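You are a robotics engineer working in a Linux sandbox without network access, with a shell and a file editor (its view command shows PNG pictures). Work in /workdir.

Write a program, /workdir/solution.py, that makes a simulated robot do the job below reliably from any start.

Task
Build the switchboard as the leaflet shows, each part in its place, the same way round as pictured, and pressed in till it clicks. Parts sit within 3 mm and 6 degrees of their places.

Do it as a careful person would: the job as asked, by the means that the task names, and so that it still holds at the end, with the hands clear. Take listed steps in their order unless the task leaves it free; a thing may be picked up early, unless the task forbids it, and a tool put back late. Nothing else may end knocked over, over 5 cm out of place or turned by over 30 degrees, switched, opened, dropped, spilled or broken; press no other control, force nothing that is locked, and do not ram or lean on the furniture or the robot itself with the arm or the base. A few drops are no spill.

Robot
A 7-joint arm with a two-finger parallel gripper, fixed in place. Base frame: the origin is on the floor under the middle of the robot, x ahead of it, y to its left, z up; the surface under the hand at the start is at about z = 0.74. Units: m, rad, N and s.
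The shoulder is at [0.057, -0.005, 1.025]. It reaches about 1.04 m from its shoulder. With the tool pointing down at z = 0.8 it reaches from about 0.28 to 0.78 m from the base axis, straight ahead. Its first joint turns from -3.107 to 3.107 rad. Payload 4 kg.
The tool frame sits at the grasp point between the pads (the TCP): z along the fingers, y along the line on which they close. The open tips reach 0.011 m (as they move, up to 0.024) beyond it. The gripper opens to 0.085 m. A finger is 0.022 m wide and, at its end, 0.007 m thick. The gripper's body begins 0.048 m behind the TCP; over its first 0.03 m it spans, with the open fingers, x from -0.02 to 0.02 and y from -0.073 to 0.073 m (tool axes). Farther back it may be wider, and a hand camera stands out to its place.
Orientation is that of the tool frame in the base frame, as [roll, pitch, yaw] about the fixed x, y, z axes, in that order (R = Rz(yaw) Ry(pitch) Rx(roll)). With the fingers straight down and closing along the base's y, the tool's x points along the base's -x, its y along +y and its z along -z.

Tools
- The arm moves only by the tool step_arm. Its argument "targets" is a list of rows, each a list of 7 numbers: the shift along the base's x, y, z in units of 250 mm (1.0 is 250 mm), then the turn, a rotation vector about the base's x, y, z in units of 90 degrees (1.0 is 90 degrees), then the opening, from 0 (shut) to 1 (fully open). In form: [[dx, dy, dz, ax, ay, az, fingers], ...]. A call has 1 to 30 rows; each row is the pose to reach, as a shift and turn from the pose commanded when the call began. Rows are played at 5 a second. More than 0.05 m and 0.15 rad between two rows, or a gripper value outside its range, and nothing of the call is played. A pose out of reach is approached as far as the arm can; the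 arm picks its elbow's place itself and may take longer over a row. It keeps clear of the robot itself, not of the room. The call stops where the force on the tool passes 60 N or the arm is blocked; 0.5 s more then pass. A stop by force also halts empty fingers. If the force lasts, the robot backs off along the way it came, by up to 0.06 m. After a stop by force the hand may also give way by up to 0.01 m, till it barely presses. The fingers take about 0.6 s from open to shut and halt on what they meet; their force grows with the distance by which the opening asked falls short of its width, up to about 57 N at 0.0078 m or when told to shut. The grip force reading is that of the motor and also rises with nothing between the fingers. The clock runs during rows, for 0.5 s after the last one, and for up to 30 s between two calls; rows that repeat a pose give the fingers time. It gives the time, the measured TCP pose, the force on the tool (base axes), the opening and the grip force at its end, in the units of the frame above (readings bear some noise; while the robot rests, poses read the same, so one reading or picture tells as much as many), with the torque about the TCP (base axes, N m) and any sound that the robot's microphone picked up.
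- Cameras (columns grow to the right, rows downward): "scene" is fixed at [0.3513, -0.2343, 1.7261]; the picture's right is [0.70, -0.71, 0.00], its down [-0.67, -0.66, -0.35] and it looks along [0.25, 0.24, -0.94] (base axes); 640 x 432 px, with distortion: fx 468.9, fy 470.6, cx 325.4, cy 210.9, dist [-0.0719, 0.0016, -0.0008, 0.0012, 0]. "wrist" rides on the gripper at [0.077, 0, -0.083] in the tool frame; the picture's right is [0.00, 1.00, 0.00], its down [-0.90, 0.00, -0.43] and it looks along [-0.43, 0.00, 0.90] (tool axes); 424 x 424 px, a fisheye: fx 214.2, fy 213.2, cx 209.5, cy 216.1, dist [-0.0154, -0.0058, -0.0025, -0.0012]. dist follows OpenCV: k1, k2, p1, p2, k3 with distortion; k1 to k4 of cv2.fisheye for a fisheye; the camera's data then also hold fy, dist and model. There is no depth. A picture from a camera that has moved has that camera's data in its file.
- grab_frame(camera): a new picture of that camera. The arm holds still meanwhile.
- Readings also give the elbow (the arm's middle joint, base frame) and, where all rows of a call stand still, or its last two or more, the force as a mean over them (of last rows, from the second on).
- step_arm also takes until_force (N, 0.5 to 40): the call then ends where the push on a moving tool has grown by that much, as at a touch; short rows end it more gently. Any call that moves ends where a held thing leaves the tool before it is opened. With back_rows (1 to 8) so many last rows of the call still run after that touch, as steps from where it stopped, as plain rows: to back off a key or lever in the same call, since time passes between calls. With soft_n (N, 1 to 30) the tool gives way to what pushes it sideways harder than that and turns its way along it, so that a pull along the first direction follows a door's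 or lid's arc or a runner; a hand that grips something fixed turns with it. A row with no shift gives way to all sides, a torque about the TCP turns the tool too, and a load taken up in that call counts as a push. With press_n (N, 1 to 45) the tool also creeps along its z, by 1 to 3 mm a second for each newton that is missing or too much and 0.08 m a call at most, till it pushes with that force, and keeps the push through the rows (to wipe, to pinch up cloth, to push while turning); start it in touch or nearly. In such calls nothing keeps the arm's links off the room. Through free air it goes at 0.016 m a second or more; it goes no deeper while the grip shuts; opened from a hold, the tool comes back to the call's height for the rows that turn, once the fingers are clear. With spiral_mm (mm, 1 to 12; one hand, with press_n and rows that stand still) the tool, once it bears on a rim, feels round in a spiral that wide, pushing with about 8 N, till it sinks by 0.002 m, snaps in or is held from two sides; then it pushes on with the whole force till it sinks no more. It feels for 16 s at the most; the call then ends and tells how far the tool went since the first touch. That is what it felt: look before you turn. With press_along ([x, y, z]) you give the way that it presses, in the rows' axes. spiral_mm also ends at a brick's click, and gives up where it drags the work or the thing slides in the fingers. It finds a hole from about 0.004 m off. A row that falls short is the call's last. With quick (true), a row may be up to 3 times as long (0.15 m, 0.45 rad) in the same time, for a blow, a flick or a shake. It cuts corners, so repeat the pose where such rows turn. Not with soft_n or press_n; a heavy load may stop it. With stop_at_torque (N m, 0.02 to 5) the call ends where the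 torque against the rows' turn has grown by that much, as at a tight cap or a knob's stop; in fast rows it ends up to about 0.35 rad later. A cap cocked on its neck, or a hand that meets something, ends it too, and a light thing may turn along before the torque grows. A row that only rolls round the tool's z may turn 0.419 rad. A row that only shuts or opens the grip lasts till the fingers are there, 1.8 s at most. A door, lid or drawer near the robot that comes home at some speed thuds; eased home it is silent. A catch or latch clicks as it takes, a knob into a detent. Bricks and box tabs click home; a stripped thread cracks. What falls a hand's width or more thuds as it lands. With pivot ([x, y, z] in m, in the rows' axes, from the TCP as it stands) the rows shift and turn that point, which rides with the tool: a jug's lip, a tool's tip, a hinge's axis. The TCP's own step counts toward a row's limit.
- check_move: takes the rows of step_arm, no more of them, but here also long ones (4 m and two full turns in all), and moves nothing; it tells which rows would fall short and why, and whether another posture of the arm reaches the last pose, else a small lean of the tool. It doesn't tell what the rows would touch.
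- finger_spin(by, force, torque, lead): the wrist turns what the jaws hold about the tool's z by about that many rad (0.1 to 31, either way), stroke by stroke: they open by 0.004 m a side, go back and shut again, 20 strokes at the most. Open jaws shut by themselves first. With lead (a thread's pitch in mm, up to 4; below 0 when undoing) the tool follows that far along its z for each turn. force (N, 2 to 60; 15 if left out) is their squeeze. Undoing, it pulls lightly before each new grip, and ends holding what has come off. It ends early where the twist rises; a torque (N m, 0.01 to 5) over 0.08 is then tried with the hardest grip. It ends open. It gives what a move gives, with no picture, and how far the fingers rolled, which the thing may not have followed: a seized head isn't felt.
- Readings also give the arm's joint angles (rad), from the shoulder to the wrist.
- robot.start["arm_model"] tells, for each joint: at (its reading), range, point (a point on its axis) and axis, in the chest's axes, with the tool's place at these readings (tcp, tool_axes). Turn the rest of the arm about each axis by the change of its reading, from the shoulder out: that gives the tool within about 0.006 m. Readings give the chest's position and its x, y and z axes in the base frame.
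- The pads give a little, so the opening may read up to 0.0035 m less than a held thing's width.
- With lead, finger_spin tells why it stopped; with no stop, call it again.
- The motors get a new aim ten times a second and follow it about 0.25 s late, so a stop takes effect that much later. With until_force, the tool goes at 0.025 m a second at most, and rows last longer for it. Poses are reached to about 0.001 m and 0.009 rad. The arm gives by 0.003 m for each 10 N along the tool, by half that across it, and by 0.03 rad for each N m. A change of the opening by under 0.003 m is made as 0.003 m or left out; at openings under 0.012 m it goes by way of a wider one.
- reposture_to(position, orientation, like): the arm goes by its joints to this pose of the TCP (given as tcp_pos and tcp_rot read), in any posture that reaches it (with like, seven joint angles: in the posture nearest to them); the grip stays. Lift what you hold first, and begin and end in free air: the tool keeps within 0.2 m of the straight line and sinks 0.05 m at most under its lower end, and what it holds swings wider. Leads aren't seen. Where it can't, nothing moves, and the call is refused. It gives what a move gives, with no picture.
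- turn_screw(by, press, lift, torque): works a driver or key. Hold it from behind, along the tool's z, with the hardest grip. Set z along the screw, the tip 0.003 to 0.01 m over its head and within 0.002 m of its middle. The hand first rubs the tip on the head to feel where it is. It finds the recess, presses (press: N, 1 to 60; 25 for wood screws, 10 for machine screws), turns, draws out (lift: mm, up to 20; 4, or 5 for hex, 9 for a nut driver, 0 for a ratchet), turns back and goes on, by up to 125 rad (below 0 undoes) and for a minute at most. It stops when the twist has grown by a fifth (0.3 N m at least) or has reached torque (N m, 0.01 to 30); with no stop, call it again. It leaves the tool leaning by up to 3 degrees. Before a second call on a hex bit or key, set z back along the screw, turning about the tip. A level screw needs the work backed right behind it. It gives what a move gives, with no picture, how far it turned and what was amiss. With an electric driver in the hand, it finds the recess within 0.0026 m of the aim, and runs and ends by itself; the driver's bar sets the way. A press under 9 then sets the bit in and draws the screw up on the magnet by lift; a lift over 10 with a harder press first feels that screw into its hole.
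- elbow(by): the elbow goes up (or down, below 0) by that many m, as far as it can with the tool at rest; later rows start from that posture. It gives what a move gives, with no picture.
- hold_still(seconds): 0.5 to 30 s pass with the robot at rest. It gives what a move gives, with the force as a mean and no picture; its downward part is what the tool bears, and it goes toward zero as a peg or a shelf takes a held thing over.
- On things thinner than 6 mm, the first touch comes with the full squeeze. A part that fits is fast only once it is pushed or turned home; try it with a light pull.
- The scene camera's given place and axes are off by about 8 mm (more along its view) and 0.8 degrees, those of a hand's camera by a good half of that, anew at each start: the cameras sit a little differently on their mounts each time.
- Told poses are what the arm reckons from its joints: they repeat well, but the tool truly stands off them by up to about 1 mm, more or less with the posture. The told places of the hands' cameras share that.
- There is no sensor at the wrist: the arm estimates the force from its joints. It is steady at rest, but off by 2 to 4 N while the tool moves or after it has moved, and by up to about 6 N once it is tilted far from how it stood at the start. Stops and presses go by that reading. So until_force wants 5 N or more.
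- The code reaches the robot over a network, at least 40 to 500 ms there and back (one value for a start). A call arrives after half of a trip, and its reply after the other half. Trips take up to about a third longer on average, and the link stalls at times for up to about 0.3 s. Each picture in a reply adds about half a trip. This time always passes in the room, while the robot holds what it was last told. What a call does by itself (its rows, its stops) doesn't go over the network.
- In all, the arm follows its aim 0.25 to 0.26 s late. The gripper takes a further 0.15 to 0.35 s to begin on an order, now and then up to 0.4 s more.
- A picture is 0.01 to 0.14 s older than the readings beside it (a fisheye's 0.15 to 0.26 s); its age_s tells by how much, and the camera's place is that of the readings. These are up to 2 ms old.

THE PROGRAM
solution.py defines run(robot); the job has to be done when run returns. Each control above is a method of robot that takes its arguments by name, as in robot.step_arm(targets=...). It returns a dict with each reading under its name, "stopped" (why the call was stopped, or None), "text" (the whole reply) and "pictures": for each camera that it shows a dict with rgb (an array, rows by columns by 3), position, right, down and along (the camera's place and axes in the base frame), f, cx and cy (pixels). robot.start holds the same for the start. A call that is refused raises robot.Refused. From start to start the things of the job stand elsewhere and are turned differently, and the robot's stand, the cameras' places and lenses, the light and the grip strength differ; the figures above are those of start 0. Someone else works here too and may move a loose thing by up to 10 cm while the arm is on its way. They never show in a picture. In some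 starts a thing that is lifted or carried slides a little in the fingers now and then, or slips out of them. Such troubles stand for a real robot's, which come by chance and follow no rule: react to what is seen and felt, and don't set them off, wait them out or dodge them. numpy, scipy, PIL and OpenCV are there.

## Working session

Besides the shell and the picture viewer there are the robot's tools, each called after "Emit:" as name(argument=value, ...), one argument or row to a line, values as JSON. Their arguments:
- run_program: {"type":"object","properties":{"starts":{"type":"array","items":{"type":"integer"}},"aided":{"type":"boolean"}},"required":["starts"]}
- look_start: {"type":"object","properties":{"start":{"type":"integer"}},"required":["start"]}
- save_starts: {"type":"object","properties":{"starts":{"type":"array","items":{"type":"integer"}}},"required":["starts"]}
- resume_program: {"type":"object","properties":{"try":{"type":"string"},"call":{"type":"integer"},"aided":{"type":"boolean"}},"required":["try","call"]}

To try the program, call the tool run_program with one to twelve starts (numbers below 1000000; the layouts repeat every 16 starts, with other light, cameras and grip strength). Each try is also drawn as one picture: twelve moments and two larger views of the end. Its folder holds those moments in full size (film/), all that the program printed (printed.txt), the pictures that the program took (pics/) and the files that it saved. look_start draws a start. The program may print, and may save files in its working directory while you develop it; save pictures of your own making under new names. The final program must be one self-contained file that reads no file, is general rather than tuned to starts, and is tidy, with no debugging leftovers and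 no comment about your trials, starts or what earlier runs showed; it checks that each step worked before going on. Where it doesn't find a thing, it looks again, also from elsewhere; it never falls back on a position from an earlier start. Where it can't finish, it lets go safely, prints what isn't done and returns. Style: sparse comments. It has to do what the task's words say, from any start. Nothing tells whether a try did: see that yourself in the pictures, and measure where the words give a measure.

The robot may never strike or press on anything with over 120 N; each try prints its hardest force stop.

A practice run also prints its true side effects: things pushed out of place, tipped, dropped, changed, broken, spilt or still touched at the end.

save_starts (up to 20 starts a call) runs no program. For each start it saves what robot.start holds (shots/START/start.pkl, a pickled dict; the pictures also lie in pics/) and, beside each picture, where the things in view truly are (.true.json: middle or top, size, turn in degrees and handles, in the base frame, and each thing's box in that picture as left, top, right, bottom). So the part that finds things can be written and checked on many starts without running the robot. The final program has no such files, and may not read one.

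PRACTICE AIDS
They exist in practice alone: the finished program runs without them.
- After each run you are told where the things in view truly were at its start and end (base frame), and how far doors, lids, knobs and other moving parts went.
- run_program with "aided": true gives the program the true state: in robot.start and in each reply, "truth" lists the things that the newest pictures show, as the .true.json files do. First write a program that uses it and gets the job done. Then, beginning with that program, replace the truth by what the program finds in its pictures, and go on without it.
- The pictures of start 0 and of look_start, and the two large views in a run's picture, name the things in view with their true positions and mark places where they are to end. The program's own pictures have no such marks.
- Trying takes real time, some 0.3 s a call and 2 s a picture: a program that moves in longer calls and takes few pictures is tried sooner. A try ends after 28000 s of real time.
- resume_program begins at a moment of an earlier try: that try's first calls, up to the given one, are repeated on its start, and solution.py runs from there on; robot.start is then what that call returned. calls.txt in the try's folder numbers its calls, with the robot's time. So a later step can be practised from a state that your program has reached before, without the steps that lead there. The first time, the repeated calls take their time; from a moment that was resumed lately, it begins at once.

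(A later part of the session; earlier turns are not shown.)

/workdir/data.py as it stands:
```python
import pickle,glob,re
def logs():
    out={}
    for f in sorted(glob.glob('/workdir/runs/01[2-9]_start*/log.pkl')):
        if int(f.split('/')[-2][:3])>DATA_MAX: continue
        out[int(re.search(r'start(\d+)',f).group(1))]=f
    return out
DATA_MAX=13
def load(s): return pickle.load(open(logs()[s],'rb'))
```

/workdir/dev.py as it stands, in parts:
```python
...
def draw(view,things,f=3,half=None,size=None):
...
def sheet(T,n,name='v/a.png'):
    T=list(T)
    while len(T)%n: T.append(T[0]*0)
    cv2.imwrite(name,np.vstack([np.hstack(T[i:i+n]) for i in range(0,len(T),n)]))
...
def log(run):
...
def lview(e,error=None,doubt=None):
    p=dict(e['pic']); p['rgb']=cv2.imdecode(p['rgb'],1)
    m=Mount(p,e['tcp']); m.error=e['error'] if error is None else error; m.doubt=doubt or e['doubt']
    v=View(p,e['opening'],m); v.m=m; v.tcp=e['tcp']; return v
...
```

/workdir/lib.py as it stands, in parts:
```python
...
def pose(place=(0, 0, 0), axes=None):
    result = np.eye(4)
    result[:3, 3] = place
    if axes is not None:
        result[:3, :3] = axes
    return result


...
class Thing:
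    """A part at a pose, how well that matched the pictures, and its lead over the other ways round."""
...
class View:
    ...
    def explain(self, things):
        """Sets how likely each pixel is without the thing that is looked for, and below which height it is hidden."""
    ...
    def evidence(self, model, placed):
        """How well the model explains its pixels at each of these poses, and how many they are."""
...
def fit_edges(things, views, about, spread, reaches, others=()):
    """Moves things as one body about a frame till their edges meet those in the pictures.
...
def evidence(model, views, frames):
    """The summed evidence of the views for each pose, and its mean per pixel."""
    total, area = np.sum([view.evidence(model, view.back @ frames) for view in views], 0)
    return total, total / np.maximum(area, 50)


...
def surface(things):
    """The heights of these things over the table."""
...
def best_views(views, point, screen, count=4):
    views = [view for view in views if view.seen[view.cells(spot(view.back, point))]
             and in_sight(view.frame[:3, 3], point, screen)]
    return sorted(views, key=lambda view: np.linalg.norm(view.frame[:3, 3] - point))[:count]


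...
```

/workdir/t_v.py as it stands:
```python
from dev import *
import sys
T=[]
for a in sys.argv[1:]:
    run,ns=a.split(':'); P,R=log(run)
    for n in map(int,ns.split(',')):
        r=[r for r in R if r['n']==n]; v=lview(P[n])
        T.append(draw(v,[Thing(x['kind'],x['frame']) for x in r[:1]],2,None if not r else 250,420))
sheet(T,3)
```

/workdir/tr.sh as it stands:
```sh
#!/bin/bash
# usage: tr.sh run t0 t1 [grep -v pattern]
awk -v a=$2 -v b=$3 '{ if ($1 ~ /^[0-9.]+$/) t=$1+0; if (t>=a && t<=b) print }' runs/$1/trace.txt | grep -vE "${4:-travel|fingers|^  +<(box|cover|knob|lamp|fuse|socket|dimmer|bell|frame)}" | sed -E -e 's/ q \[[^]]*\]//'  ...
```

Emit:
run_program(
  starts=[37,46,47,27,19,23,36,42],
  aided=true,
)

```text
start 37: the program ran to its end; ended at 1208 s after 596 calls; force stops 1, the hardest at 60 N; side effects: none; picture: runs/026_start37/film.png
truly, at the start (base frame, m): module frame middle [0.47, -0.011, 0.753], turned 179.0 degrees; light switch module middle [0.718, 0.291, 0.751], turned 119.0 degrees; light switch module middle [0.716, 0.21, 0.751], turned -38.0 degrees; light switch module middle [0.708, -0.006, 0.757], turned -98.0 degrees; light switch module middle [0.818, -0.284, 0.751], turned 170.0 degrees; fan dimmer module middle [0.71, -0.155, 0.761], turned 48.0 degrees; pilot lamp module middle [0.73, 0.138, 0.751], turned -62.0 degrees; fuse module middle [0.797, -0.192, 0.751], turned -39.0 degrees; bell push module middle [0.741, -0.065, 0.757], turned -92.0 degrees; light switch module middle [0.743, -0.272, 0.757], turned -100.0 degrees; socket module middle [0.71, 0.062, 0.756], turned -95.0 degrees; dimmer knob middle [0.711, -0.325, 0.747], turned 175.0 degrees; cover plate middle [0.55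, -0.247, 0.752], turned 173.0 degrees
truly, at the end (base frame, m): module frame middle [0.575, 0.2, 0.781], turned -90.0 degrees; light switch module middle [0.611, 0.211, 0.783], turned -90.0 degrees; light switch module middle [0.611, 0.234, 0.783], turned -90.0 degrees; light switch module middle [0.611, 0.256, 0.783], turned -90.0 degrees; light switch module middle [0.539, 0.189, 0.783], turned -90.0 degrees; fan dimmer module middle [0.611, 0.155, 0.786], turned -90.0 degrees; pilot lamp module middle [0.539, 0.257, 0.782], turned -90.0 degrees; fuse module middle [0.539, 0.234, 0.782], turned -90.0 degrees; bell push module middle [0.539, 0.212, 0.783], turned -90.0 degrees; light switch module middle [0.611, 0.189, 0.783], turned -90.0 degrees; socket module middle [0.539, 0.155, 0.781], turned -90.0 degrees; dimmer knob middle [0.611, 0.155, 0.805], turned 66.0 degrees; cover plate middle [0.575, 0.2, 0.789], turned 90.0 degrees; plate rest middle [0.537, -0.044, 0.745], turned -100.0 degrees; plate rest middle [0.572, -0.22, 0.745], turned -90.0 degrees; inlet elbow middle [0.517, 0.382, 0.77], turned -90.0 degrees
trying again: something is in the way to the frame
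frame: clicked in
switch: clicked in
switch: clicked in
switch: clicked in
switch: clicked in
dimmer: clicked in
bell push: clicked in
fuse: clicked in
lamp: clicked in
socket: clicked in
switch: clicked in
cover: clicked in
knob: clicked in
robot 1208s real 1263s cpu 89s pics 99 rss 268

start 46: the program ran to its end; ended at 1569 s after 795 calls; force stops 1, the hardest at 60 N; side effects: none; picture: runs/026_start46/film.png
truly, at the start (base frame, m): module frame middle [0.464, 0.047, 0.75], turned -171.0 degrees; light switch module middle [0.775, 0.441, 0.751], turned -45.0 degrees; light switch module middle [0.737, 0.27, 0.751], turned 111.0 degrees; light switch module middle [0.753, 0.048, 0.751], turned 54.0 degrees; light switch module middle [0.847, -0.215, 0.751], turned 121.0 degrees; fan dimmer module middle [0.702, -0.132, 0.761], turned -57.0 degrees; pilot lamp module middle [0.704, 0.334, 0.751], turned 168.0 degrees; fuse module middle [0.74, 0.109, 0.751], turned 124.0 degrees; bell push module middle [0.696, -0.027, 0.751], turned -168.0 degrees; light switch module middle [0.677, 0.084, 0.751], turned -90.0 degrees; socket module middle [0.743, 0.183, 0.756], turned -86.0 degrees; dimmer knob middle [0.735, -0.209, 0.747], turned -9.0 degrees; cover plate middle [0.497, -0.178, 0.754], turned 71.0 degrees; plate rest middle [0.572, 0.04, 0.745], turned -90.0 degrees; inlet elbow middle [0.517, 0.432, 0.77], turned -90.0 degrees; plate rest middle [0.548, -0.168, 0.745], turned -92.0 degrees
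truly, at the end (base frame, m): module frame middle [0.575, 0.25, 0.781], turned -90.0 degrees; light switch module middle [0.539, 0.239, 0.783], turned -90.0 degrees; light switch module middle [0.611, 0.261, 0.783], turned -90.0 degrees; light switch module middle [0.611, 0.284, 0.783], turned -90.0 degrees; light switch module middle [0.611, 0.239, 0.783], turned -90.0 degrees; fan dimmer module middle [0.611, 0.205, 0.786], turned -90.0 degrees; pilot lamp module middle [0.539, 0.306, 0.782], turned 90.0 degrees; fuse module middle [0.539, 0.284, 0.782], turned -90.0 degrees; bell push module middle [0.539, 0.261, 0.783], turned -90.0 degrees; light switch module middle [0.611, 0.306, 0.783], turned -91.0 degrees; socket module middle [0.539, 0.205, 0.781], turned -90.0 degrees; dimmer knob middle [0.611, 0.205, 0.805], turned -43.0 degrees; cover plate middle [0.575, 0.25, 0.789], turned 90.0 degrees; plate rest middle [0.572, 0.04, 0.745], turned -90.0 degrees; plate rest middle [0.548, -0.168, 0.745], turned -92.0 degrees
frame: clicked in
switch: clicked in
trying again: stopped in row 3: the arm was blocked; the commanded pose is now the measured one
could not put it down there: no way there
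trying again: the part left the fingers
trying again: the part left the fingers
switch: clicked in
switch: clicked in
switch: clicked in
dimmer: clicked in
trying again: the part left the fingers
bell push: clicked in
fuse: clicked in
lamp: clicked in
socket: clicked in
switch: clicked in
cover: clicked in
trying again: the part left the fingers
knob: clicked in
robot 1569s real 1579s cpu 128s pics 172 rss 267

start 47: the program ran to its end; ended at 1169 s after 593 calls; force stops 0; side effects: none; picture: runs/026_start47/film.png
truly, at the start (base frame, m): module frame middle [0.397, -0.015, 0.754], turned 84.0 degrees; light switch module middle [0.849, 0.307, 0.751], turned -102.0 degrees; light switch module middle [0.69, 0.301, 0.751], turned -106.0 degrees; light switch module middle [0.73, 0.053, 0.751], turned 12.0 degrees; light switch module middle [0.689, -0.279, 0.751], turned 139.0 degrees; fan dimmer module middle [0.687, -0.16, 0.761], turned -82.0 degrees; pilot lamp module middle [0.707, 0.229, 0.751], turned 71.0 degrees; fuse module middle [0.665, 0.085, 0.757], turned -76.0 degrees; bell push module middle [0.721, -0.034, 0.757], turned -90.0 degrees; light switch module middle [0.786, -0.23, 0.751], turned 108.0 degrees; socket module middle [0.639, 0.012, 0.756], turned -89.0 degrees; dimmer knob middle [0.851, -0.276, 0.747], turned 31.0 degrees; cover plate middle [0.477, -0.269, 0.75], turned 4.0 degrees; plate rest middle [0.446, -0.004, 0.745], turned -89.0 degrees; inlet elbow middle [0.517, 0.382, 0.77], turned -90.0 degrees
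truly, at the end (base frame, m): module frame middle [0.575, 0.2, 0.781], turned -90.0 degrees; light switch module middle [0.611, 0.189, 0.783], turned -90.0 degrees; light switch module middle [0.539, 0.189, 0.783], turned -90.0 degrees; light switch module middle [0.611, 0.256, 0.783], turned -91.0 degrees; light switch module middle [0.611, 0.234, 0.783], turned -90.0 degrees; fan dimmer module middle [0.611, 0.155, 0.786], turned 90.0 degrees; pilot lamp module middle [0.539, 0.256, 0.782], turned 90.0 degrees; fuse module middle [0.539, 0.234, 0.782], turned -90.0 degrees; bell push module middle [0.539, 0.211, 0.783], turned -90.0 degrees; light switch module middle [0.611, 0.211, 0.783], turned -90.0 degrees; socket module middle [0.539, 0.155, 0.781], turned -90.0 degrees; dimmer knob middle [0.611, 0.155, 0.805], turned 51.0 degrees; cover plate middle [0.575, 0.2, 0.789], turned -90.0 degrees; plate rest middle [0.446, -0.004, 0.745], turned -89.0 degrees; plate rest middle [0.572, -0.22, 0.745], turned -90.0 degrees; inlet elbow middle [0.517, 0.382, 0.77], turned -90.0 degrees
frame: clicked in
switch: clicked in
switch: clicked in
switch: clicked in
switch: clicked in
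dimmer: clicked in
bell push: clicked in
fuse: clicked in
lamp: clicked in
socket: clicked in
switch: clicked in
cover: clicked in
knob: clicked in
robot 1169s real 1256s cpu 67s pics 86 rss 304

start 27: the program ran to its end; ended at 1079 s after 584 calls; force stops 1, the hardest at 60 N; side effects: none; picture: runs/026_start27/film.png
truly, at the start (base frame, m): module frame middle [0.559, 0.002, 0.754], turned 94.0 degrees; light switch module middle [0.766, 0.337, 0.751], turned -150.0 degrees; light switch module middle [0.719, 0.21, 0.751], turned 116.0 degrees; light switch module middle [0.76, 0.006, 0.751], turned -178.0 degrees; light switch module middle [0.691, -0.084, 0.751], turned 47.0 degrees; fan dimmer module middle [0.683, -0.173, 0.761], turned -85.0 degrees; pilot lamp module middle [0.738, 0.272, 0.751], turned -99.0 degrees; fuse module middle [0.727, 0.058, 0.757], turned -80.0 degrees; bell push module middle [0.69, -0.01, 0.751], turned 111.0 degrees; light switch module middle [0.692, -0.253, 0.751], turned 35.0 degrees; socket module middle [0.714, 0.119, 0.756], turned 137.0 degrees; dimmer knob middle [0.832, -0.213, 0.747], turned -47.0 degrees; cover plate middle [0.445, -0.233, 0.749], turned 146.0 degrees; plate rest middle [0.572, -0.01, 0.745], turned -90.0 degrees; plate rest middle [0.572, -0.22, 0.745], turned -90.0 degrees
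truly, at the end (base frame, m): module frame middle [0.575, 0.2, 0.781], turned -90.0 degrees; light switch module middle [0.539, 0.189, 0.783], turned -89.0 degrees; light switch module middle [0.611, 0.211, 0.783], turned -90.0 degrees; light switch module middle [0.611, 0.189, 0.783], turned -90.0 degrees; light switch module middle [0.611, 0.256, 0.783], turned -90.0 degrees; fan dimmer module middle [0.611, 0.155, 0.786], turned 90.0 degrees; pilot lamp module middle [0.539, 0.256, 0.782], turned -90.0 degrees; fuse module middle [0.539, 0.234, 0.782], turned -90.0 degrees; bell push module middle [0.539, 0.211, 0.783], turned -91.0 degrees; light switch module middle [0.611, 0.234, 0.783], turned -90.0 degrees; socket module middle [0.539, 0.155, 0.781], turned -90.0 degrees; dimmer knob middle [0.611, 0.155, 0.805], turned -99.0 degrees; cover plate middle [0.575, 0.2, 0.789], turned 90.0 degrees; plate rest middle [0.572, -0.01, 0.745], turned -90.0 degrees; plate rest middle [0.572, -0.22, 0.745], turned -90.0 degrees; inlet elbow middle [0.517, 0.382, 0.77], turned -90.0 degrees
frame: clicked in
switch: clicked in
switch: clicked in
switch: clicked in
switch: clicked in
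dimmer: clicked in
bell push: clicked in
fuse: clicked in
lamp: clicked in
socket: clicked in
switch: clicked in
cover: clicked in
knob: clicked in
robot 1079s real 1156s cpu 73s pics 87 rss 301

start 19: the program ran to its end; ended at 1224 s after 635 calls; force stops 2, the hardest at 60 N; side effects: none; picture: runs/026_start19/film.png
truly, at the start (base frame, m): module frame middle [0.474, -0.089, 0.751], turned 170.0 degrees; light switch module middle [0.729, 0.135, 0.757], turned -86.0 degrees; light switch module middle [0.682, -0.029, 0.751], turned 70.0 degrees; light switch module middle [0.742, -0.148, 0.751], turned -39.0 degrees; light switch module middle [0.705, -0.421, 0.751], turned 72.0 degrees; fan dimmer module middle [0.738, 0.072, 0.761], turned -60.0 degrees; pilot lamp module middle [0.71, 0.222, 0.751], turned 95.0 degrees; fuse module middle [0.72, 0.277, 0.751], turned 66.0 degrees; bell push module middle [0.818, -0.292, 0.751], turned 123.0 degrees; light switch module middle [0.717, -0.295, 0.751], turned 66.0 degrees; socket module middle [0.791, 0.266, 0.756], turned 65.0 degrees; dimmer knob middle [0.888, -0.301, 0.747], turned -76.0 degrees; cover plate middle [0.541, -0.334, 0.754], turned 16.0 degrees; plate rest middle [0.572, -0.32, 0.745], turned -90.0 degrees; plate rest middle [0.553, -0.13, 0.745], turned -99.0 degrees
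truly, at the end (base frame, m): light switch module middle [0.611, 0.134, 0.783], turned -90.0 degrees; light switch module middle [0.611, 0.157, 0.783], turned -90.0 degrees; light switch module middle [0.611, 0.112, 0.783], turned -90.0 degrees; light switch module middle [0.539, 0.089, 0.783], turned -90.0 degrees; fan dimmer module middle [0.611, 0.055, 0.786], turned 90.0 degrees; pilot lamp module middle [0.539, 0.156, 0.782], turned 90.0 degrees; fuse module middle [0.539, 0.134, 0.782], turned -89.0 degrees; bell push module middle [0.539, 0.111, 0.783], turned -90.0 degrees; light switch module middle [0.611, 0.089, 0.783], turned -90.0 degrees; socket module middle [0.539, 0.055, 0.781], turned -90.0 degrees; dimmer knob middle [0.611, 0.055, 0.805], turned -160.0 degrees; cover plate middle [0.575, 0.1, 0.789], turned -90.0 degrees; plate rest middle [0.553, -0.13, 0.745], turned -99.0 degrees; inlet elbow middle [0.517, 0.282, 0.77], turned -90.0 degrees; filter spout middle [0.623, 0.273, 0.828], turned -90.0 degrees; fitting stand middle [0.585, 0.273, 0.752], turned -90.0 degrees
frame: clicked in
switch: clicked in
switch: clicked in
switch: clicked in
switch: clicked in
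dimmer: clicked in
bell push: clicked in
fuse: clicked in
lamp: clicked in
socket: clicked in
switch: clicked in
cover: clicked in
knob: clicked in
robot 1224s real 1315s cpu 87s pics 96 rss 270

start 23: the program ran to its end; ended at 1902 s after 872 calls; force stops 2, the hardest at 60 N; side effects: none; picture: runs/026_start23/film.png
truly, at the start (base frame, m): module frame middle [0.486, -0.074, 0.751], turned 159.0 degrees; light switch module middle [0.808, 0.249, 0.751], turned -114.0 degrees; light switch module middle [0.737, 0.144, 0.751], turned -51.0 degrees; light switch module middle [0.713, -0.212, 0.751], turned 116.0 degrees; light switch module middle [0.766, -0.322, 0.751], turned 42.0 degrees; fan dimmer module middle [0.867, -0.314, 0.761], turned -20.0 degrees; pilot lamp module middle [0.67, 0.117, 0.751], turned -172.0 degrees; fuse module middle [0.703, -0.098, 0.751], turned 146.0 degrees; bell push module middle [0.699, -0.156, 0.757], turned -94.0 degrees; light switch module middle [0.666, -0.332, 0.751], turned -122.0 degrees; socket module middle [0.728, -0.02, 0.756], turned -27.0 degrees; dimmer knob middle [0.742, -0.402, 0.747], turned -117.0 degrees; cover plate middle [0.463, -0.277, 0.754], turned -91.0 degrees; plate rest middle [0.561, -0.119, 0.745], turned -110.0 degrees; inlet elbow middle [0.517, 0.282, 0.77], turned -90.0 degrees; filter spout middle [0.623, 0.273, 0.828], turned -90.0 degrees
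truly, at the end (base frame, m): module frame middle [0.575, 0.1, 0.781], turned -90.0 degrees; light switch module middle [0.611, 0.089, 0.783], turned -90.0 degrees; light switch module middle [0.611, 0.111, 0.783], turned -90.0 degrees; light switch module middle [0.611, 0.156, 0.783], turned -90.0 degrees; light switch module middle [0.366, 0.168, 0.751], turned -65.0 degrees; fan dimmer module middle [0.611, 0.055, 0.786], turned -90.0 degrees; pilot lamp module middle [0.539, 0.157, 0.782], turned 90.0 degrees; fuse module middle [0.539, 0.134, 0.782], turned -90.0 degrees; bell push module middle [0.539, 0.112, 0.783], turned -90.0 degrees; light switch module middle [0.611, 0.134, 0.783], turned -90.0 degrees; socket module middle [0.539, 0.055, 0.781], turned -90.0 degrees; dimmer knob middle [0.678, -0.372, 0.747], turned -116.0 degrees; cover plate middle [0.463, -0.277, 0.754], turned -91.0 degrees; inlet elbow middle [0.517, 0.282, 0.77], turned -90.0 degrees; fitting stand middle [0.585, 0.273, 0.752], turned -90.0 degrees; filter housing middle [0.51, 0.359, 0.79], turned 90.0 degrees
frame: clicked in
trying again: the part left the fingers
switch: clicked in
trying again: the part left the fingers
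switch: clicked in
switch: clicked in
trying again: the part left the fingers
trying again: the switch is no longer there
trying again: the switch is no longer there
trying again: the switch is no longer there
trying again: the switch is no longer there
switch: clicked in
trying again: the part left the fingers
dimmer: clicked in
bell push: clicked in
fuse: clicked in
lamp: clicked in
socket: clicked in
trying again: the switch is no longer there
trying again: the switch is no longer there
too many searches
robot 1902s real 1759s cpu 205s pics 235 rss 268

start 36: the program ran to its end; ended at 1480 s after 806 calls; force stops 2, the hardest at 60 N; side effects: none; picture: runs/026_start36/film.png
truly, at the start (base frame, m): module frame middle [0.539, -0.11, 0.754], turned 66.0 degrees; light switch module middle [0.674, 0.207, 0.751], turned 24.0 degrees; light switch module middle [0.791, 0.255, 0.751], turned -131.0 degrees; light switch module middle [0.724, -0.079, 0.751], turned 51.0 degrees; light switch module middle [0.697, -0.204, 0.751], turned 82.0 degrees; fan dimmer module middle [0.7, -0.323, 0.761], turned -69.0 degrees; pilot lamp module middle [0.716, 0.137, 0.751], turned -15.0 degrees; fuse module middle [0.715, 0.068, 0.751], turned -78.0 degrees; bell push module middle [0.742, -0.143, 0.757], turned -96.0 degrees; light switch module middle [0.877, -0.303, 0.751], turned -13.0 degrees; socket module middle [0.693, -0.007, 0.756], turned -111.0 degrees; dimmer knob middle [0.857, -0.371, 0.747], turned -179.0 degrees; cover plate middle [0.548, -0.341, 0.754], turned 82.0 degrees; plate rest middle [0.563, -0.118, 0.745], turned -93.0 degrees; inlet elbow middle [0.517, 0.282, 0.77], turned -90.0 degrees; filter spout middle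 [0.623, 0.273, 0.828], turned -90.0 degrees
truly, at the end (base frame, m): module frame middle [0.575, 0.1, 0.781], turned -90.0 degrees; light switch module middle [0.611, 0.089, 0.783], turned -90.0 degrees; light switch module middle [0.611, 0.111, 0.783], turned -90.0 degrees; light switch module middle [0.611, 0.134, 0.783], turned -90.0 degrees; light switch module middle [0.611, 0.156, 0.783], turned -90.0 degrees; fan dimmer module middle [0.611, 0.055, 0.786], turned -90.0 degrees; pilot lamp module middle [0.539, 0.156, 0.782], turned 90.0 degrees; fuse module middle [0.539, 0.134, 0.782], turned 90.0 degrees; bell push module middle [0.539, 0.111, 0.783], turned -90.0 degrees; light switch module middle [0.968, -0.302, 0.751], turned -15.0 degrees; socket module middle [0.539, 0.055, 0.781], turned -90.0 degrees; dimmer knob middle [0.4, 0.011, 0.747], turned -128.0 degrees; cover plate middle [0.548, -0.341, 0.754], turned 82.0 degrees; inlet elbow middle [0.517, 0.282, 0.77], turned -90.0 degrees; filter spout middle [0.623, 0.273, 0.828], turned -90.0 degrees; fitting stand middle [0.585, 0.273, 0.752], turned -90.0 degrees
frame: clicked in
switch: clicked in
switch: clicked in
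switch: clicked in
switch: clicked in
dimmer: clicked in
bell push: clicked in
fuse: clicked in
lamp: clicked in
socket: clicked in
trying again: the switch is no longer there
trying again: the grip on the knob failed
trying again: the switch is no longer there
trying again: the switch is out of reach
trying again: the switch is out of reach
trying again: the switch is out of reach
trying again: the switch is out of reach
trying again: the switch is out of reach
trying again: the switch is no longer there
trying again: the switch is out of reach
too many searches
robot 1479s real 1468s cpu 182s pics 218 rss 353

start 42: the program ran to its end; ended at 1121 s after 600 calls; force stops 0; side effects: none; picture: runs/026_start42/film.png
truly, at the start (base frame, m): module frame middle [0.549, -0.009, 0.754], turned -87.0 degrees; light switch module middle [0.715, 0.306, 0.751], turned -76.0 degrees; light switch module middle [0.626, 0.315, 0.751], turned 103.0 degrees; light switch module middle [0.73, 0.006, 0.751], turned -177.0 degrees; light switch module middle [0.9, -0.208, 0.751], turned 170.0 degrees; fan dimmer module middle [0.711, 0.175, 0.761], turned 130.0 degrees; pilot lamp module middle [0.805, 0.409, 0.751], turned -138.0 degrees; fuse module middle [0.728, -0.271, 0.751], turned -7.0 degrees; bell push module middle [0.665, -0.023, 0.751], turned 2.0 degrees; light switch module middle [0.688, -0.155, 0.751], turned 131.0 degrees; socket module middle [0.699, 0.083, 0.756], turned -174.0 degrees; dimmer knob middle [0.784, -0.207, 0.747], turned 139.0 degrees; cover plate middle [0.545, -0.223, 0.754], turned -95.0 degrees; plate rest middle [0.549, -0.009, 0.745], turned -87.0 degrees; inlet elbow middle [0.517, 0.382, 0.77], turned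 -90.0 degrees
truly, at the end (base frame, m): light switch module middle [0.611, 0.189, 0.783], turned -90.0 degrees; light switch module middle [0.611, 0.256, 0.783], turned -89.0 degrees; light switch module middle [0.611, 0.211, 0.783], turned -90.0 degrees; light switch module middle [0.539, 0.189, 0.783], turned -90.0 degrees; fan dimmer module middle [0.611, 0.155, 0.786], turned 90.0 degrees; pilot lamp module middle [0.539, 0.256, 0.782], turned -90.0 degrees; fuse module middle [0.539, 0.234, 0.782], turned -90.0 degrees; bell push module middle [0.539, 0.211, 0.783], turned -91.0 degrees; light switch module middle [0.611, 0.234, 0.783], turned -90.0 degrees; socket module middle [0.539, 0.155, 0.781], turned -90.0 degrees; dimmer knob middle [0.611, 0.155, 0.805], turned 67.0 degrees; cover plate middle [0.575, 0.2, 0.789], turned -90.0 degrees; plate rest middle [0.549, -0.009, 0.745], turned -87.0 degrees; plate rest middle [0.545, -0.223, 0.745], turned -95.0 degrees; inlet elbow middle [0.517, 0.382, 0.77], turned -90.0 degrees
frame: clicked in
switch: clicked in
switch: clicked in
switch: clicked in
switch: clicked in
dimmer: clicked in
bell push: clicked in
fuse: clicked in
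lamp: clicked in
socket: clicked in
switch: clicked in
cover: clicked in
knob: clicked in
robot 1121s real 1156s cpu 78s pics 94 rss 344
```

```bash
cd /workdir; grep -n "!!\|## stopped" runs/026_start23/trace.txt | cut -c1-100; grep -B1 "!! Lost" runs/026_start23/trace.txt | grep refit | sed -E 's/refit <([a-z ]+) \[([^]]*)\][^>]* m ([0-9.]+)>/\1 [\2] m\3/' | cut -c1-220; echo; ./tr.sh 026_start36 880 1200 "travel|fingers|push|put_down|search|^  +<(box|cover|lamp|fuse|socket|dimmer|bell|frame)" | cut -c1-200 | tail -32
```

```text
64: 163.8   ## stopped stopped in row 17: the held thing left the tool; the commanded pose is now th
65: 163.8  travel !! Trouble the part left the fingers
66: 163.8 lay !! Trouble the part left the fingers
167: 393.3   ## stopped stopped in row 8: the held thing left the tool; the commanded pose is now th
168: 393.3  travel !! Trouble the part left the fingers
169: 393.3 insert !! Trouble the part left the fingers
227: 510.7   ## stopped stopped in row 4: the force on the tool passed its limit at 60 N (the readin
299: 684.7   ## stopped stopped in row 4: the held thing left the tool; the commanded pose is now th
300: 684.7  travel !! Trouble the part left the fingers
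301: 684.7 lay !! Trouble the part left the fingers
343: 780.7 pick !! Lost the switch is no longer there
384: 867.3 pick !! Lost the switch is no longer there
426: 961.4 pick !! Lost the switch is no longer there
477:1074.7 pick !! Lost the switch is no longer there
590:1339.0  ## stopped stopped in row 4: the held thing left the tool; the commanded pose is now the
591:1339.0 pick !! Trouble the part left the fingers
721:1619.6   ## stopped stopped in row 8: the force on the tool passed its limit at 60 N (the readin
813:1817.2 pick !! Lost the switch is no longer there
854:1902.1 pick !! Lost the switch is no longer there
 778.5  switch [364.1, 169.2, 750.6] m0.48   -> True <switch [367.8, 165.0, 757.5] up[0.0, 0.0, 1.0] yaw 95 m 0.49> pic 92 TRUE d [-1.8, 3.0, -6.5] yaw -65.0 tilt 85 lead 0.02 (0.1s)
 865.1  switch [364.1, 168.8, 750.6] m0.48   -> True <switch [364.6, 169.8, 750.6] up[-1.0, 0.0, 0.07] yaw -69 m 0.44> pic 109 TRUE d [1.4, -1.8, 0.4] yaw -65.0 tilt 85 lead 0.13 (0.1s)
 959.2  switch [364.1, 169.3, 750.6] m0.50   -> True <switch [369.0, 161.4, 757.5] up[0.0, 0.0, 1.0] yaw -75 m 0.44> pic 126 TRUE d [-3.0, 6.6, -6.5] yaw -65.0 tilt 85 lead 0.02 (0.1s)
1072.4  switch [363.9, 169.5, 750.6] m0.46   -> True <switch [370.6, 167.2, 757.5] up[0.0, 0.0, 1.0] yaw 102 m 0.46> pic 146 TRUE d [-4.6, 0.8, -6.5] yaw -65.0 tilt 85 lead 0.02 (0.1s)
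1815.0  switch [364.2, 169.5, 750.6] m0.47   -> True <switch [367.2, 157.8, 757.5] up[0.0, 0.0, 1.0] yaw -71 m 0.50> pic 218 TRUE d [-1.2, 10.2, -6.5] yaw -65.0 tilt 85 lead 0.02 (0.1s)
1899.8  switch [364.2, 169.6, 750.6] m0.46   -> True <switch [364.3, 170.2, 750.6] up[-1.0, 0.0, 0.07] yaw -69 m 0.46> pic 235 TRUE d [1.7, -2.2, 0.4] yaw -65.0 tilt 85 lead 0.13 (0.1s)

 <switch [610.7, 111.5, 782.9] yaw -90 m 0.00> TRUE d [0.3, -0.5, 0.1] yaw -90 tilt 0
 <switch [610.7, 89, 782.9] yaw -90 m 0.00> TRUE d [0.3, 0, 0.1] yaw -90 tilt 0
 <knob [881.8, -375.2, 747.5] yaw 120 m 0.82> TRUE d [-0.8, 0.2, -0.5] yaw 97 tilt 0
 <switch [491.8, 443.1, 757.5] yaw -0 m 0.39> TRUE d [119.2, -287.1, 25.5] yaw -90 tilt 0 
1018.8 choose switch [538.7,88.9,765.4 y-90] -> <switch [491.8, 443.1, 757.5] yaw -0 m 0.39> <grip y w44.3 o58.3 c1.2> [400,12,740 y-90] False 
1018.8 pick <switch [491.8, 443.1, 757.5] yaw -0 m 0.39> <grip y w44.3 o58.3 c1.2>
1033.7 refit -> True <switch [474.2, 471.7, 765.3] up[0.72, 0.02, 0.69] yaw 2 m 0.42> pic 110 TRUE d [136.8, -315.7, 17.7] yaw -90 tilt 0 lead 0.04 
1033.7 pick !! Lost the switch is no longer there
1083.7 take_stock 
 <switch [610.6, 156.5, 782.9] yaw -90 m 0.00> TRUE d [0.4, -0.5, 0.1] yaw -90 tilt 0
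 <switch [610.7, 134, 782.9] yaw -90 m 0.00> TRUE d [0.3, 0, 0.1] yaw -90 tilt 0
 <switch [610.7, 111.5, 782.9] yaw -90 m 0.00> TRUE d [0.3, -0.5, 0.1] yaw -90 tilt 0
 <switch [610.7, 89, 782.9] yaw -90 m 0.00> TRUE d [0.3, 0, 0.1] yaw -90 tilt 0
 <knob [881.9, -375.4, 747.5] yaw 119 m 0.73> TRUE d [-0.9, 0.4, -0.5] yaw 97 tilt 0
 <switch [594.5, 444.6, 757.5] yaw -0 m 0.42> TRUE d [16.5, -288.6, 25.5] yaw -90 tilt 0 
1083.7 choose switch [538.7,88.9,765.4 y-90] -> <knob [881.9, -375.4, 747.5] yaw 119 m 0.73> <grip y w24 o33 c5.7 skew> [400,12,740 y-106] False 
1083.7 pick <knob [881.9, -375.4, 747.5] yaw 119 m 0.73> <grip y w24 o33 c5.7 skew>
1103.1 refit -> True <knob [881.3, -375.5, 747.5] yaw 119 m 0.90> pic 126 TRUE d [-0.3, 0.5, -0.5] yaw 97 tilt 0 lead 0.00 
1106.6 feel [867.3,-367.5,770.6 y150 l0,35] -> False tcp [867.1,-367.2,770.2 y150 l0,35] F [1, 0, 0] w 32.8 clicks 0 
1106.6 refit -> True <knob [881, -374.3, 747.5] yaw 119 m 0.69> pic 127 TRUE d [0, -0.7, -0.5] yaw 97 tilt 0 lead 0.00 
1110.2 lay [400,12,740 y-106] 33
1119.5 feel [404.2,-3.8,769.3 y-75 l0,35] -> False tcp [404.5,-3.7,770.2 y-75 l-0,35] F [2, 0, 2] w 23.5 clicks 0 
1122.2 choose !! Lost the switch is out of reach
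1130.4 reposture [470,-130,1010 y-163] tcp [469.9,-129.4,1010.2 y-163] F [0, 1, 0] w 33.3 clicks 0 
1175.9 take_stock 
 <switch [610.6, 156.5, 782.9] yaw -90 m 0.00> TRUE d [0.4, -0.5, 0.1] yaw -90 tilt 0
 <switch [610.7, 134, 782.9] yaw -90 m 0.00> TRUE d [0.3, 0, 0.1] yaw -90 tilt 0
 <switch [610.7, 111.5, 782.9] yaw -90 m 0.00> TRUE d [0.3, -0.5, 0.1] yaw -90 tilt 0
 <switch [610.7, 89, 782.9] yaw -90 m 0.00> TRUE d [0.3, 0, 0.1] yaw -90 tilt 0
 <knob [666.8, 525.8, 747.5] up[0, 0, -1] yaw 45 m 0.49> TRUE d [-266.8, -514.8, -0.5] yaw -128 tilt 0
 <switch [596.1, 444.9, 757.5] yaw 3 m 0.41> TRUE d [14.9, -288.9, 25.5] yaw -90 tilt 0 
1175.9 choose !! Lost the switch is out of reach
```

```bash
cd /workdir; ./tr.sh 026_start36 820 1019 "fingers|push|put_down|search|^  +<(box|cover|lamp|fuse|socket|dimmer|bell|frame|switch \[61)" | cut -c1-200 | tail -22; python t_v.py 026_start23:92,109,235 026_start36:76,77,110
```

```text
 969.9 refit -> True <knob [856.7, -371.1, 747.5] yaw -121 m 0.68> pic 94 TRUE d [0.3, 0.1, -0.5] yaw -179 tilt 0 lead 0.00 
 974.4 pick !! Lost the grip on the knob failed
 977.1 travel [664,-260.4,934.5 y126 l0,10] tcp [663.9,-260,934.9 y126 l-0,10] F [2, 0, 0] w 32.8 clicks 0 
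 981.4 travel [654.1,-99.4,934.5 y139 l-0,10] tcp [654,-99.3,934.3 y139 l-0,10] F [1, 0, 0] w 84.5 clicks 0 
 983.7 travel [645.7,58.5,934.5 y152 l0,10] tcp [645.5,58.7,934.9 y152 l-0,10] F [1, -1, 0] w 84.5 clicks 0 
 986.1 travel [640.6,215.1,934.5 y166 l-0,10] tcp [640.6,214.6,934.8 y166 l-0,10] F [1, 0, 0] w 84.5 clicks 0 
 988.4 travel [618,372.5,934.5 y178 l0,10] tcp [618.5,372.5,934.3 y178 l0,10] F [1, 0, 0] w 84.5 clicks 0 
 991.1 travel [378.7,372.5,934.5 y178 l0,10] tcp [378.8,372.2,934.4 y178 l-0,10] F [2, -1, 0] w 84.5 clicks 0 
 993.8 travel [381.9,162.9,934.5 y162 l0,10] tcp [381.2,162.9,934.6 y161 l-0,10] F [2, 1, 1] w 84.5 clicks 0 
 996.5 travel [391,-46.5,934.5 y143 l0,10] tcp [391.2,-46.4,934.5 y143 l0,10] F [1, 0, -1] w 84.5 clicks 0 
 999.2 travel [404,-260.4,934.5 y126 l0,10] tcp [403.7,-260.8,934.2 y126 l0,10] F [2, 0, 1] w 84.5 clicks 0 
1002.6 travel [574.9,16.7,935.9 y90 l0,-20] tcp [574.9,17.1,936.1 y90 l0,-20] F [2, 1, -1] w 84.5 clicks 0 
1006 travel [582.1,91.7,936.4 y130 l-0,25] tcp [582.2,91.8,936.5 y130 l0,25] F [1, -1, 0] w 84.5 clicks 0 
1009.1 travel [595.3,100.4,935.9 y180 l-0,20] tcp [595.1,100.3,935.9 y-180 l-0,20] F [1, 0, -1] w 84.5 clicks 0 
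1012.4 travel [619.9,154.4,934.5 y-130 l-0,-10] tcp [619.9,154.1,934.7 y-130 l0,-10] F [0, 0, 1] w 84.5 clicks 0 
1015.7 travel [571,120.4,935.9 y-80 l-0,20] tcp [571.6,120.2,936.2 y-80 l0,20] F [3, 0, 0] w 84.5 clicks 0 
1018.8 travel [520.9,164.1,935.9 y-50 l0,-20] tcp [521.1,164.4,936.3 y-50 l0,-20] F [1, 0, 0] w 84.5 clicks 0 
1018.8 take_stock 
 <knob [881.8, -375.2, 747.5] yaw 120 m 0.82> TRUE d [-0.8, 0.2, -0.5] yaw 97 tilt 0
 <switch [491.8, 443.1, 757.5] yaw -0 m 0.39> TRUE d [119.2, -287.1, 25.5] yaw -90 tilt 0 
1018.8 choose switch [538.7,88.9,765.4 y-90] -> <switch [491.8, 443.1, 757.5] yaw -0 m 0.39> <grip y w44.3 o58.3 c1.2> [400,12,740 y-90] False 
1018.8 pick <switch [491.8, 443.1, 757.5] yaw -0 m 0.39> <grip y w44.3 o58.3 c1.2>
```

View /workdir/v/a.png

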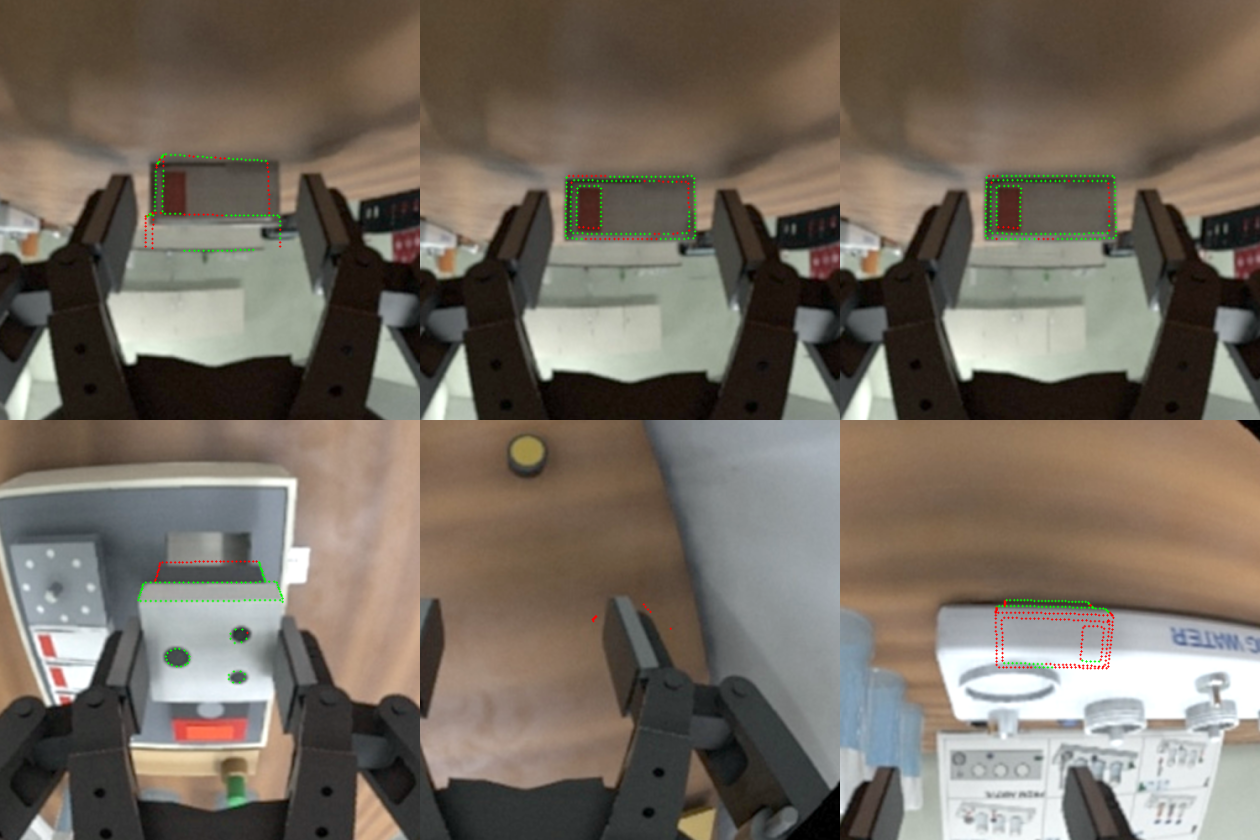

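```bash
cd /workdir; grep -n "pic 9[0-9]\|pic 10[0-9]" runs/026_start23/trace.txt | cut -c1-40; cat > t_sv.py <<'E'
from dev import *
import sys
run,n0,n1=sys.argv[1],int(sys.argv[2]),int(sys.argv[3]); P,R=log(run); r=[r for r in R if r['n']>=n1][0]
t=Thing(r['kind'],r['before']); O=[Thing(*o) for o in r['others']]
V=[lview(P[i]) for i in range(n0,n1)]
for v in V: v.explain(O)
T=[]
for v in best_views(V,t.middle+[0,0,5],surface(O),6):
    c=Thing(t.kind,t.frame); sh=fit_edges([c],[v],pose(c.middle),[.3]*6,(1.5,))[2]
    print(V.index(v),round(np.linalg.norm(v.frame[:3,3]-t.middle)),round(sh,2),evidence(t.model,[v],t.frame[None])[1].round(2))
    T.append(draw(v,[t],4,100,300))
sheet(T,3)
E
python t_sv.py 026_start23 94 109
```

```text
340: 774.1  refit <switch [365.3, 168.3,
342: 778.5  refit <switch [364.1, 169.2,
381: 860.5  refit <switch [365.6, 168.5,
383: 865.1  refit <switch [364.1, 168.8,
14 174 0.54 [0.35]
13 266 0.55 [0.93]
5 321 0.44 [0.83]
12 353 0.58 [0.7]
6 396 0.53 [0.57]
8 403 0.45 [0.25]
```

View /workdir/v/a.png

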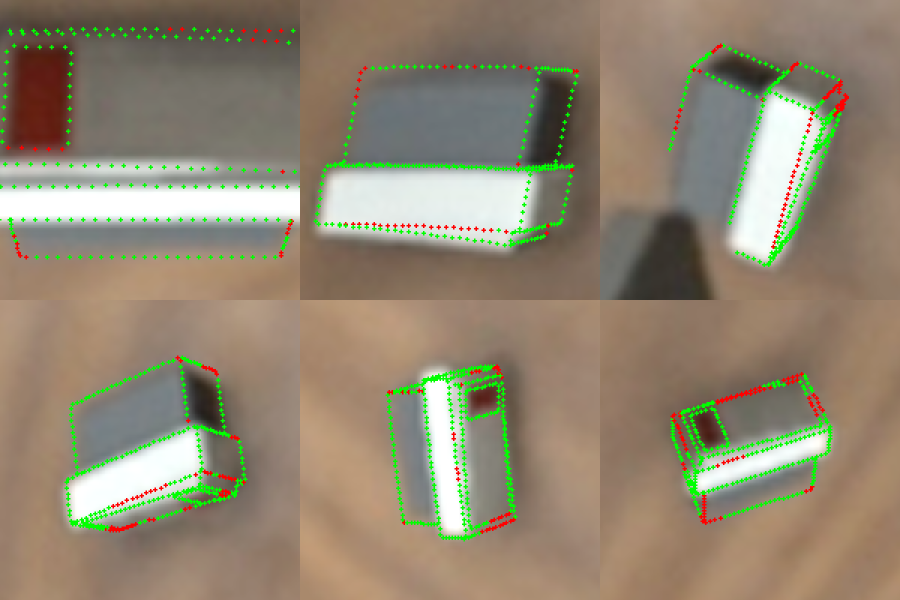

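```bash
cd /workdir; ls; wc -l src/*.py; cat build.sh mk.sh; ls runs | tail -20
```

```text
__pycache__
build.sh
cal.pkl
cam.py
collect_tail.py
data.py
debug_tail.py
dev.py
drift.py
e1.py
e2.py
ed.py
exp1.py
exp_head.py
exp_press.py
kin.py
lib.py
m1.pkl
m2.pkl
m2.py
m3.py
meas.py
mk.sh
o1.txt
o2.txt
o3.txt
pics
rooms.pkl
runs
shots
sol_019.py
solution.py
src
src_019
stand.pkl
start0
stat.pkl
t1.py
t_cal.py
t_dim.py
t_end.py
t_find.py
t_gl.py
t_ill.py
t_k.py
t_k2.py
t_k3.py
t_k4.py
t_k5.py
t_loop.py
t_map.py
t_moved.py
t_none.py
t_nw.py
t_plan.py
t_r.py
t_refit.py
t_room.py
t_s.py
t_s2.py
t_s3.py
t_sl.py
t_sl2.py
t_sp.py
t_st.py
t_st2.py
t_stat.py
t_sv.py
t_tr.py
t_v.py
t_w.py
tf.sh
things.pkl
tr.sh
util_head.py
v
  106 src/a_geometry.py
  193 src/b_arm.py
  213 src/c_models.py
  278 src/d_vision.py
  124 src/e_room.py
  202 src/f_search.py
  153 src/g_routes.py
  163 src/h_grips.py
  399 src/i_job.py
 1831 total
#!/bin/bash
cd /workdir; ./mk.sh; if [ "$1" = final ]; then cp lib.py solution.py; else cat lib.py debug_tail.py > solution.py; fi; python -m py_compile solution.py; python -m pyflakes lib.py 2>/dev/null
#!/bin/bash
cd /workdir; cat src/[a-z]_*.py > lib.py
021_start42
022_start19
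023_start19
024_start42
025_start25
025_start27
025_start37
025_start38
025_start40
025_start44
025_start46
025_start47
026_start19
026_start23
026_start27
026_start36
026_start37
026_start42
026_start46
026_start47
```

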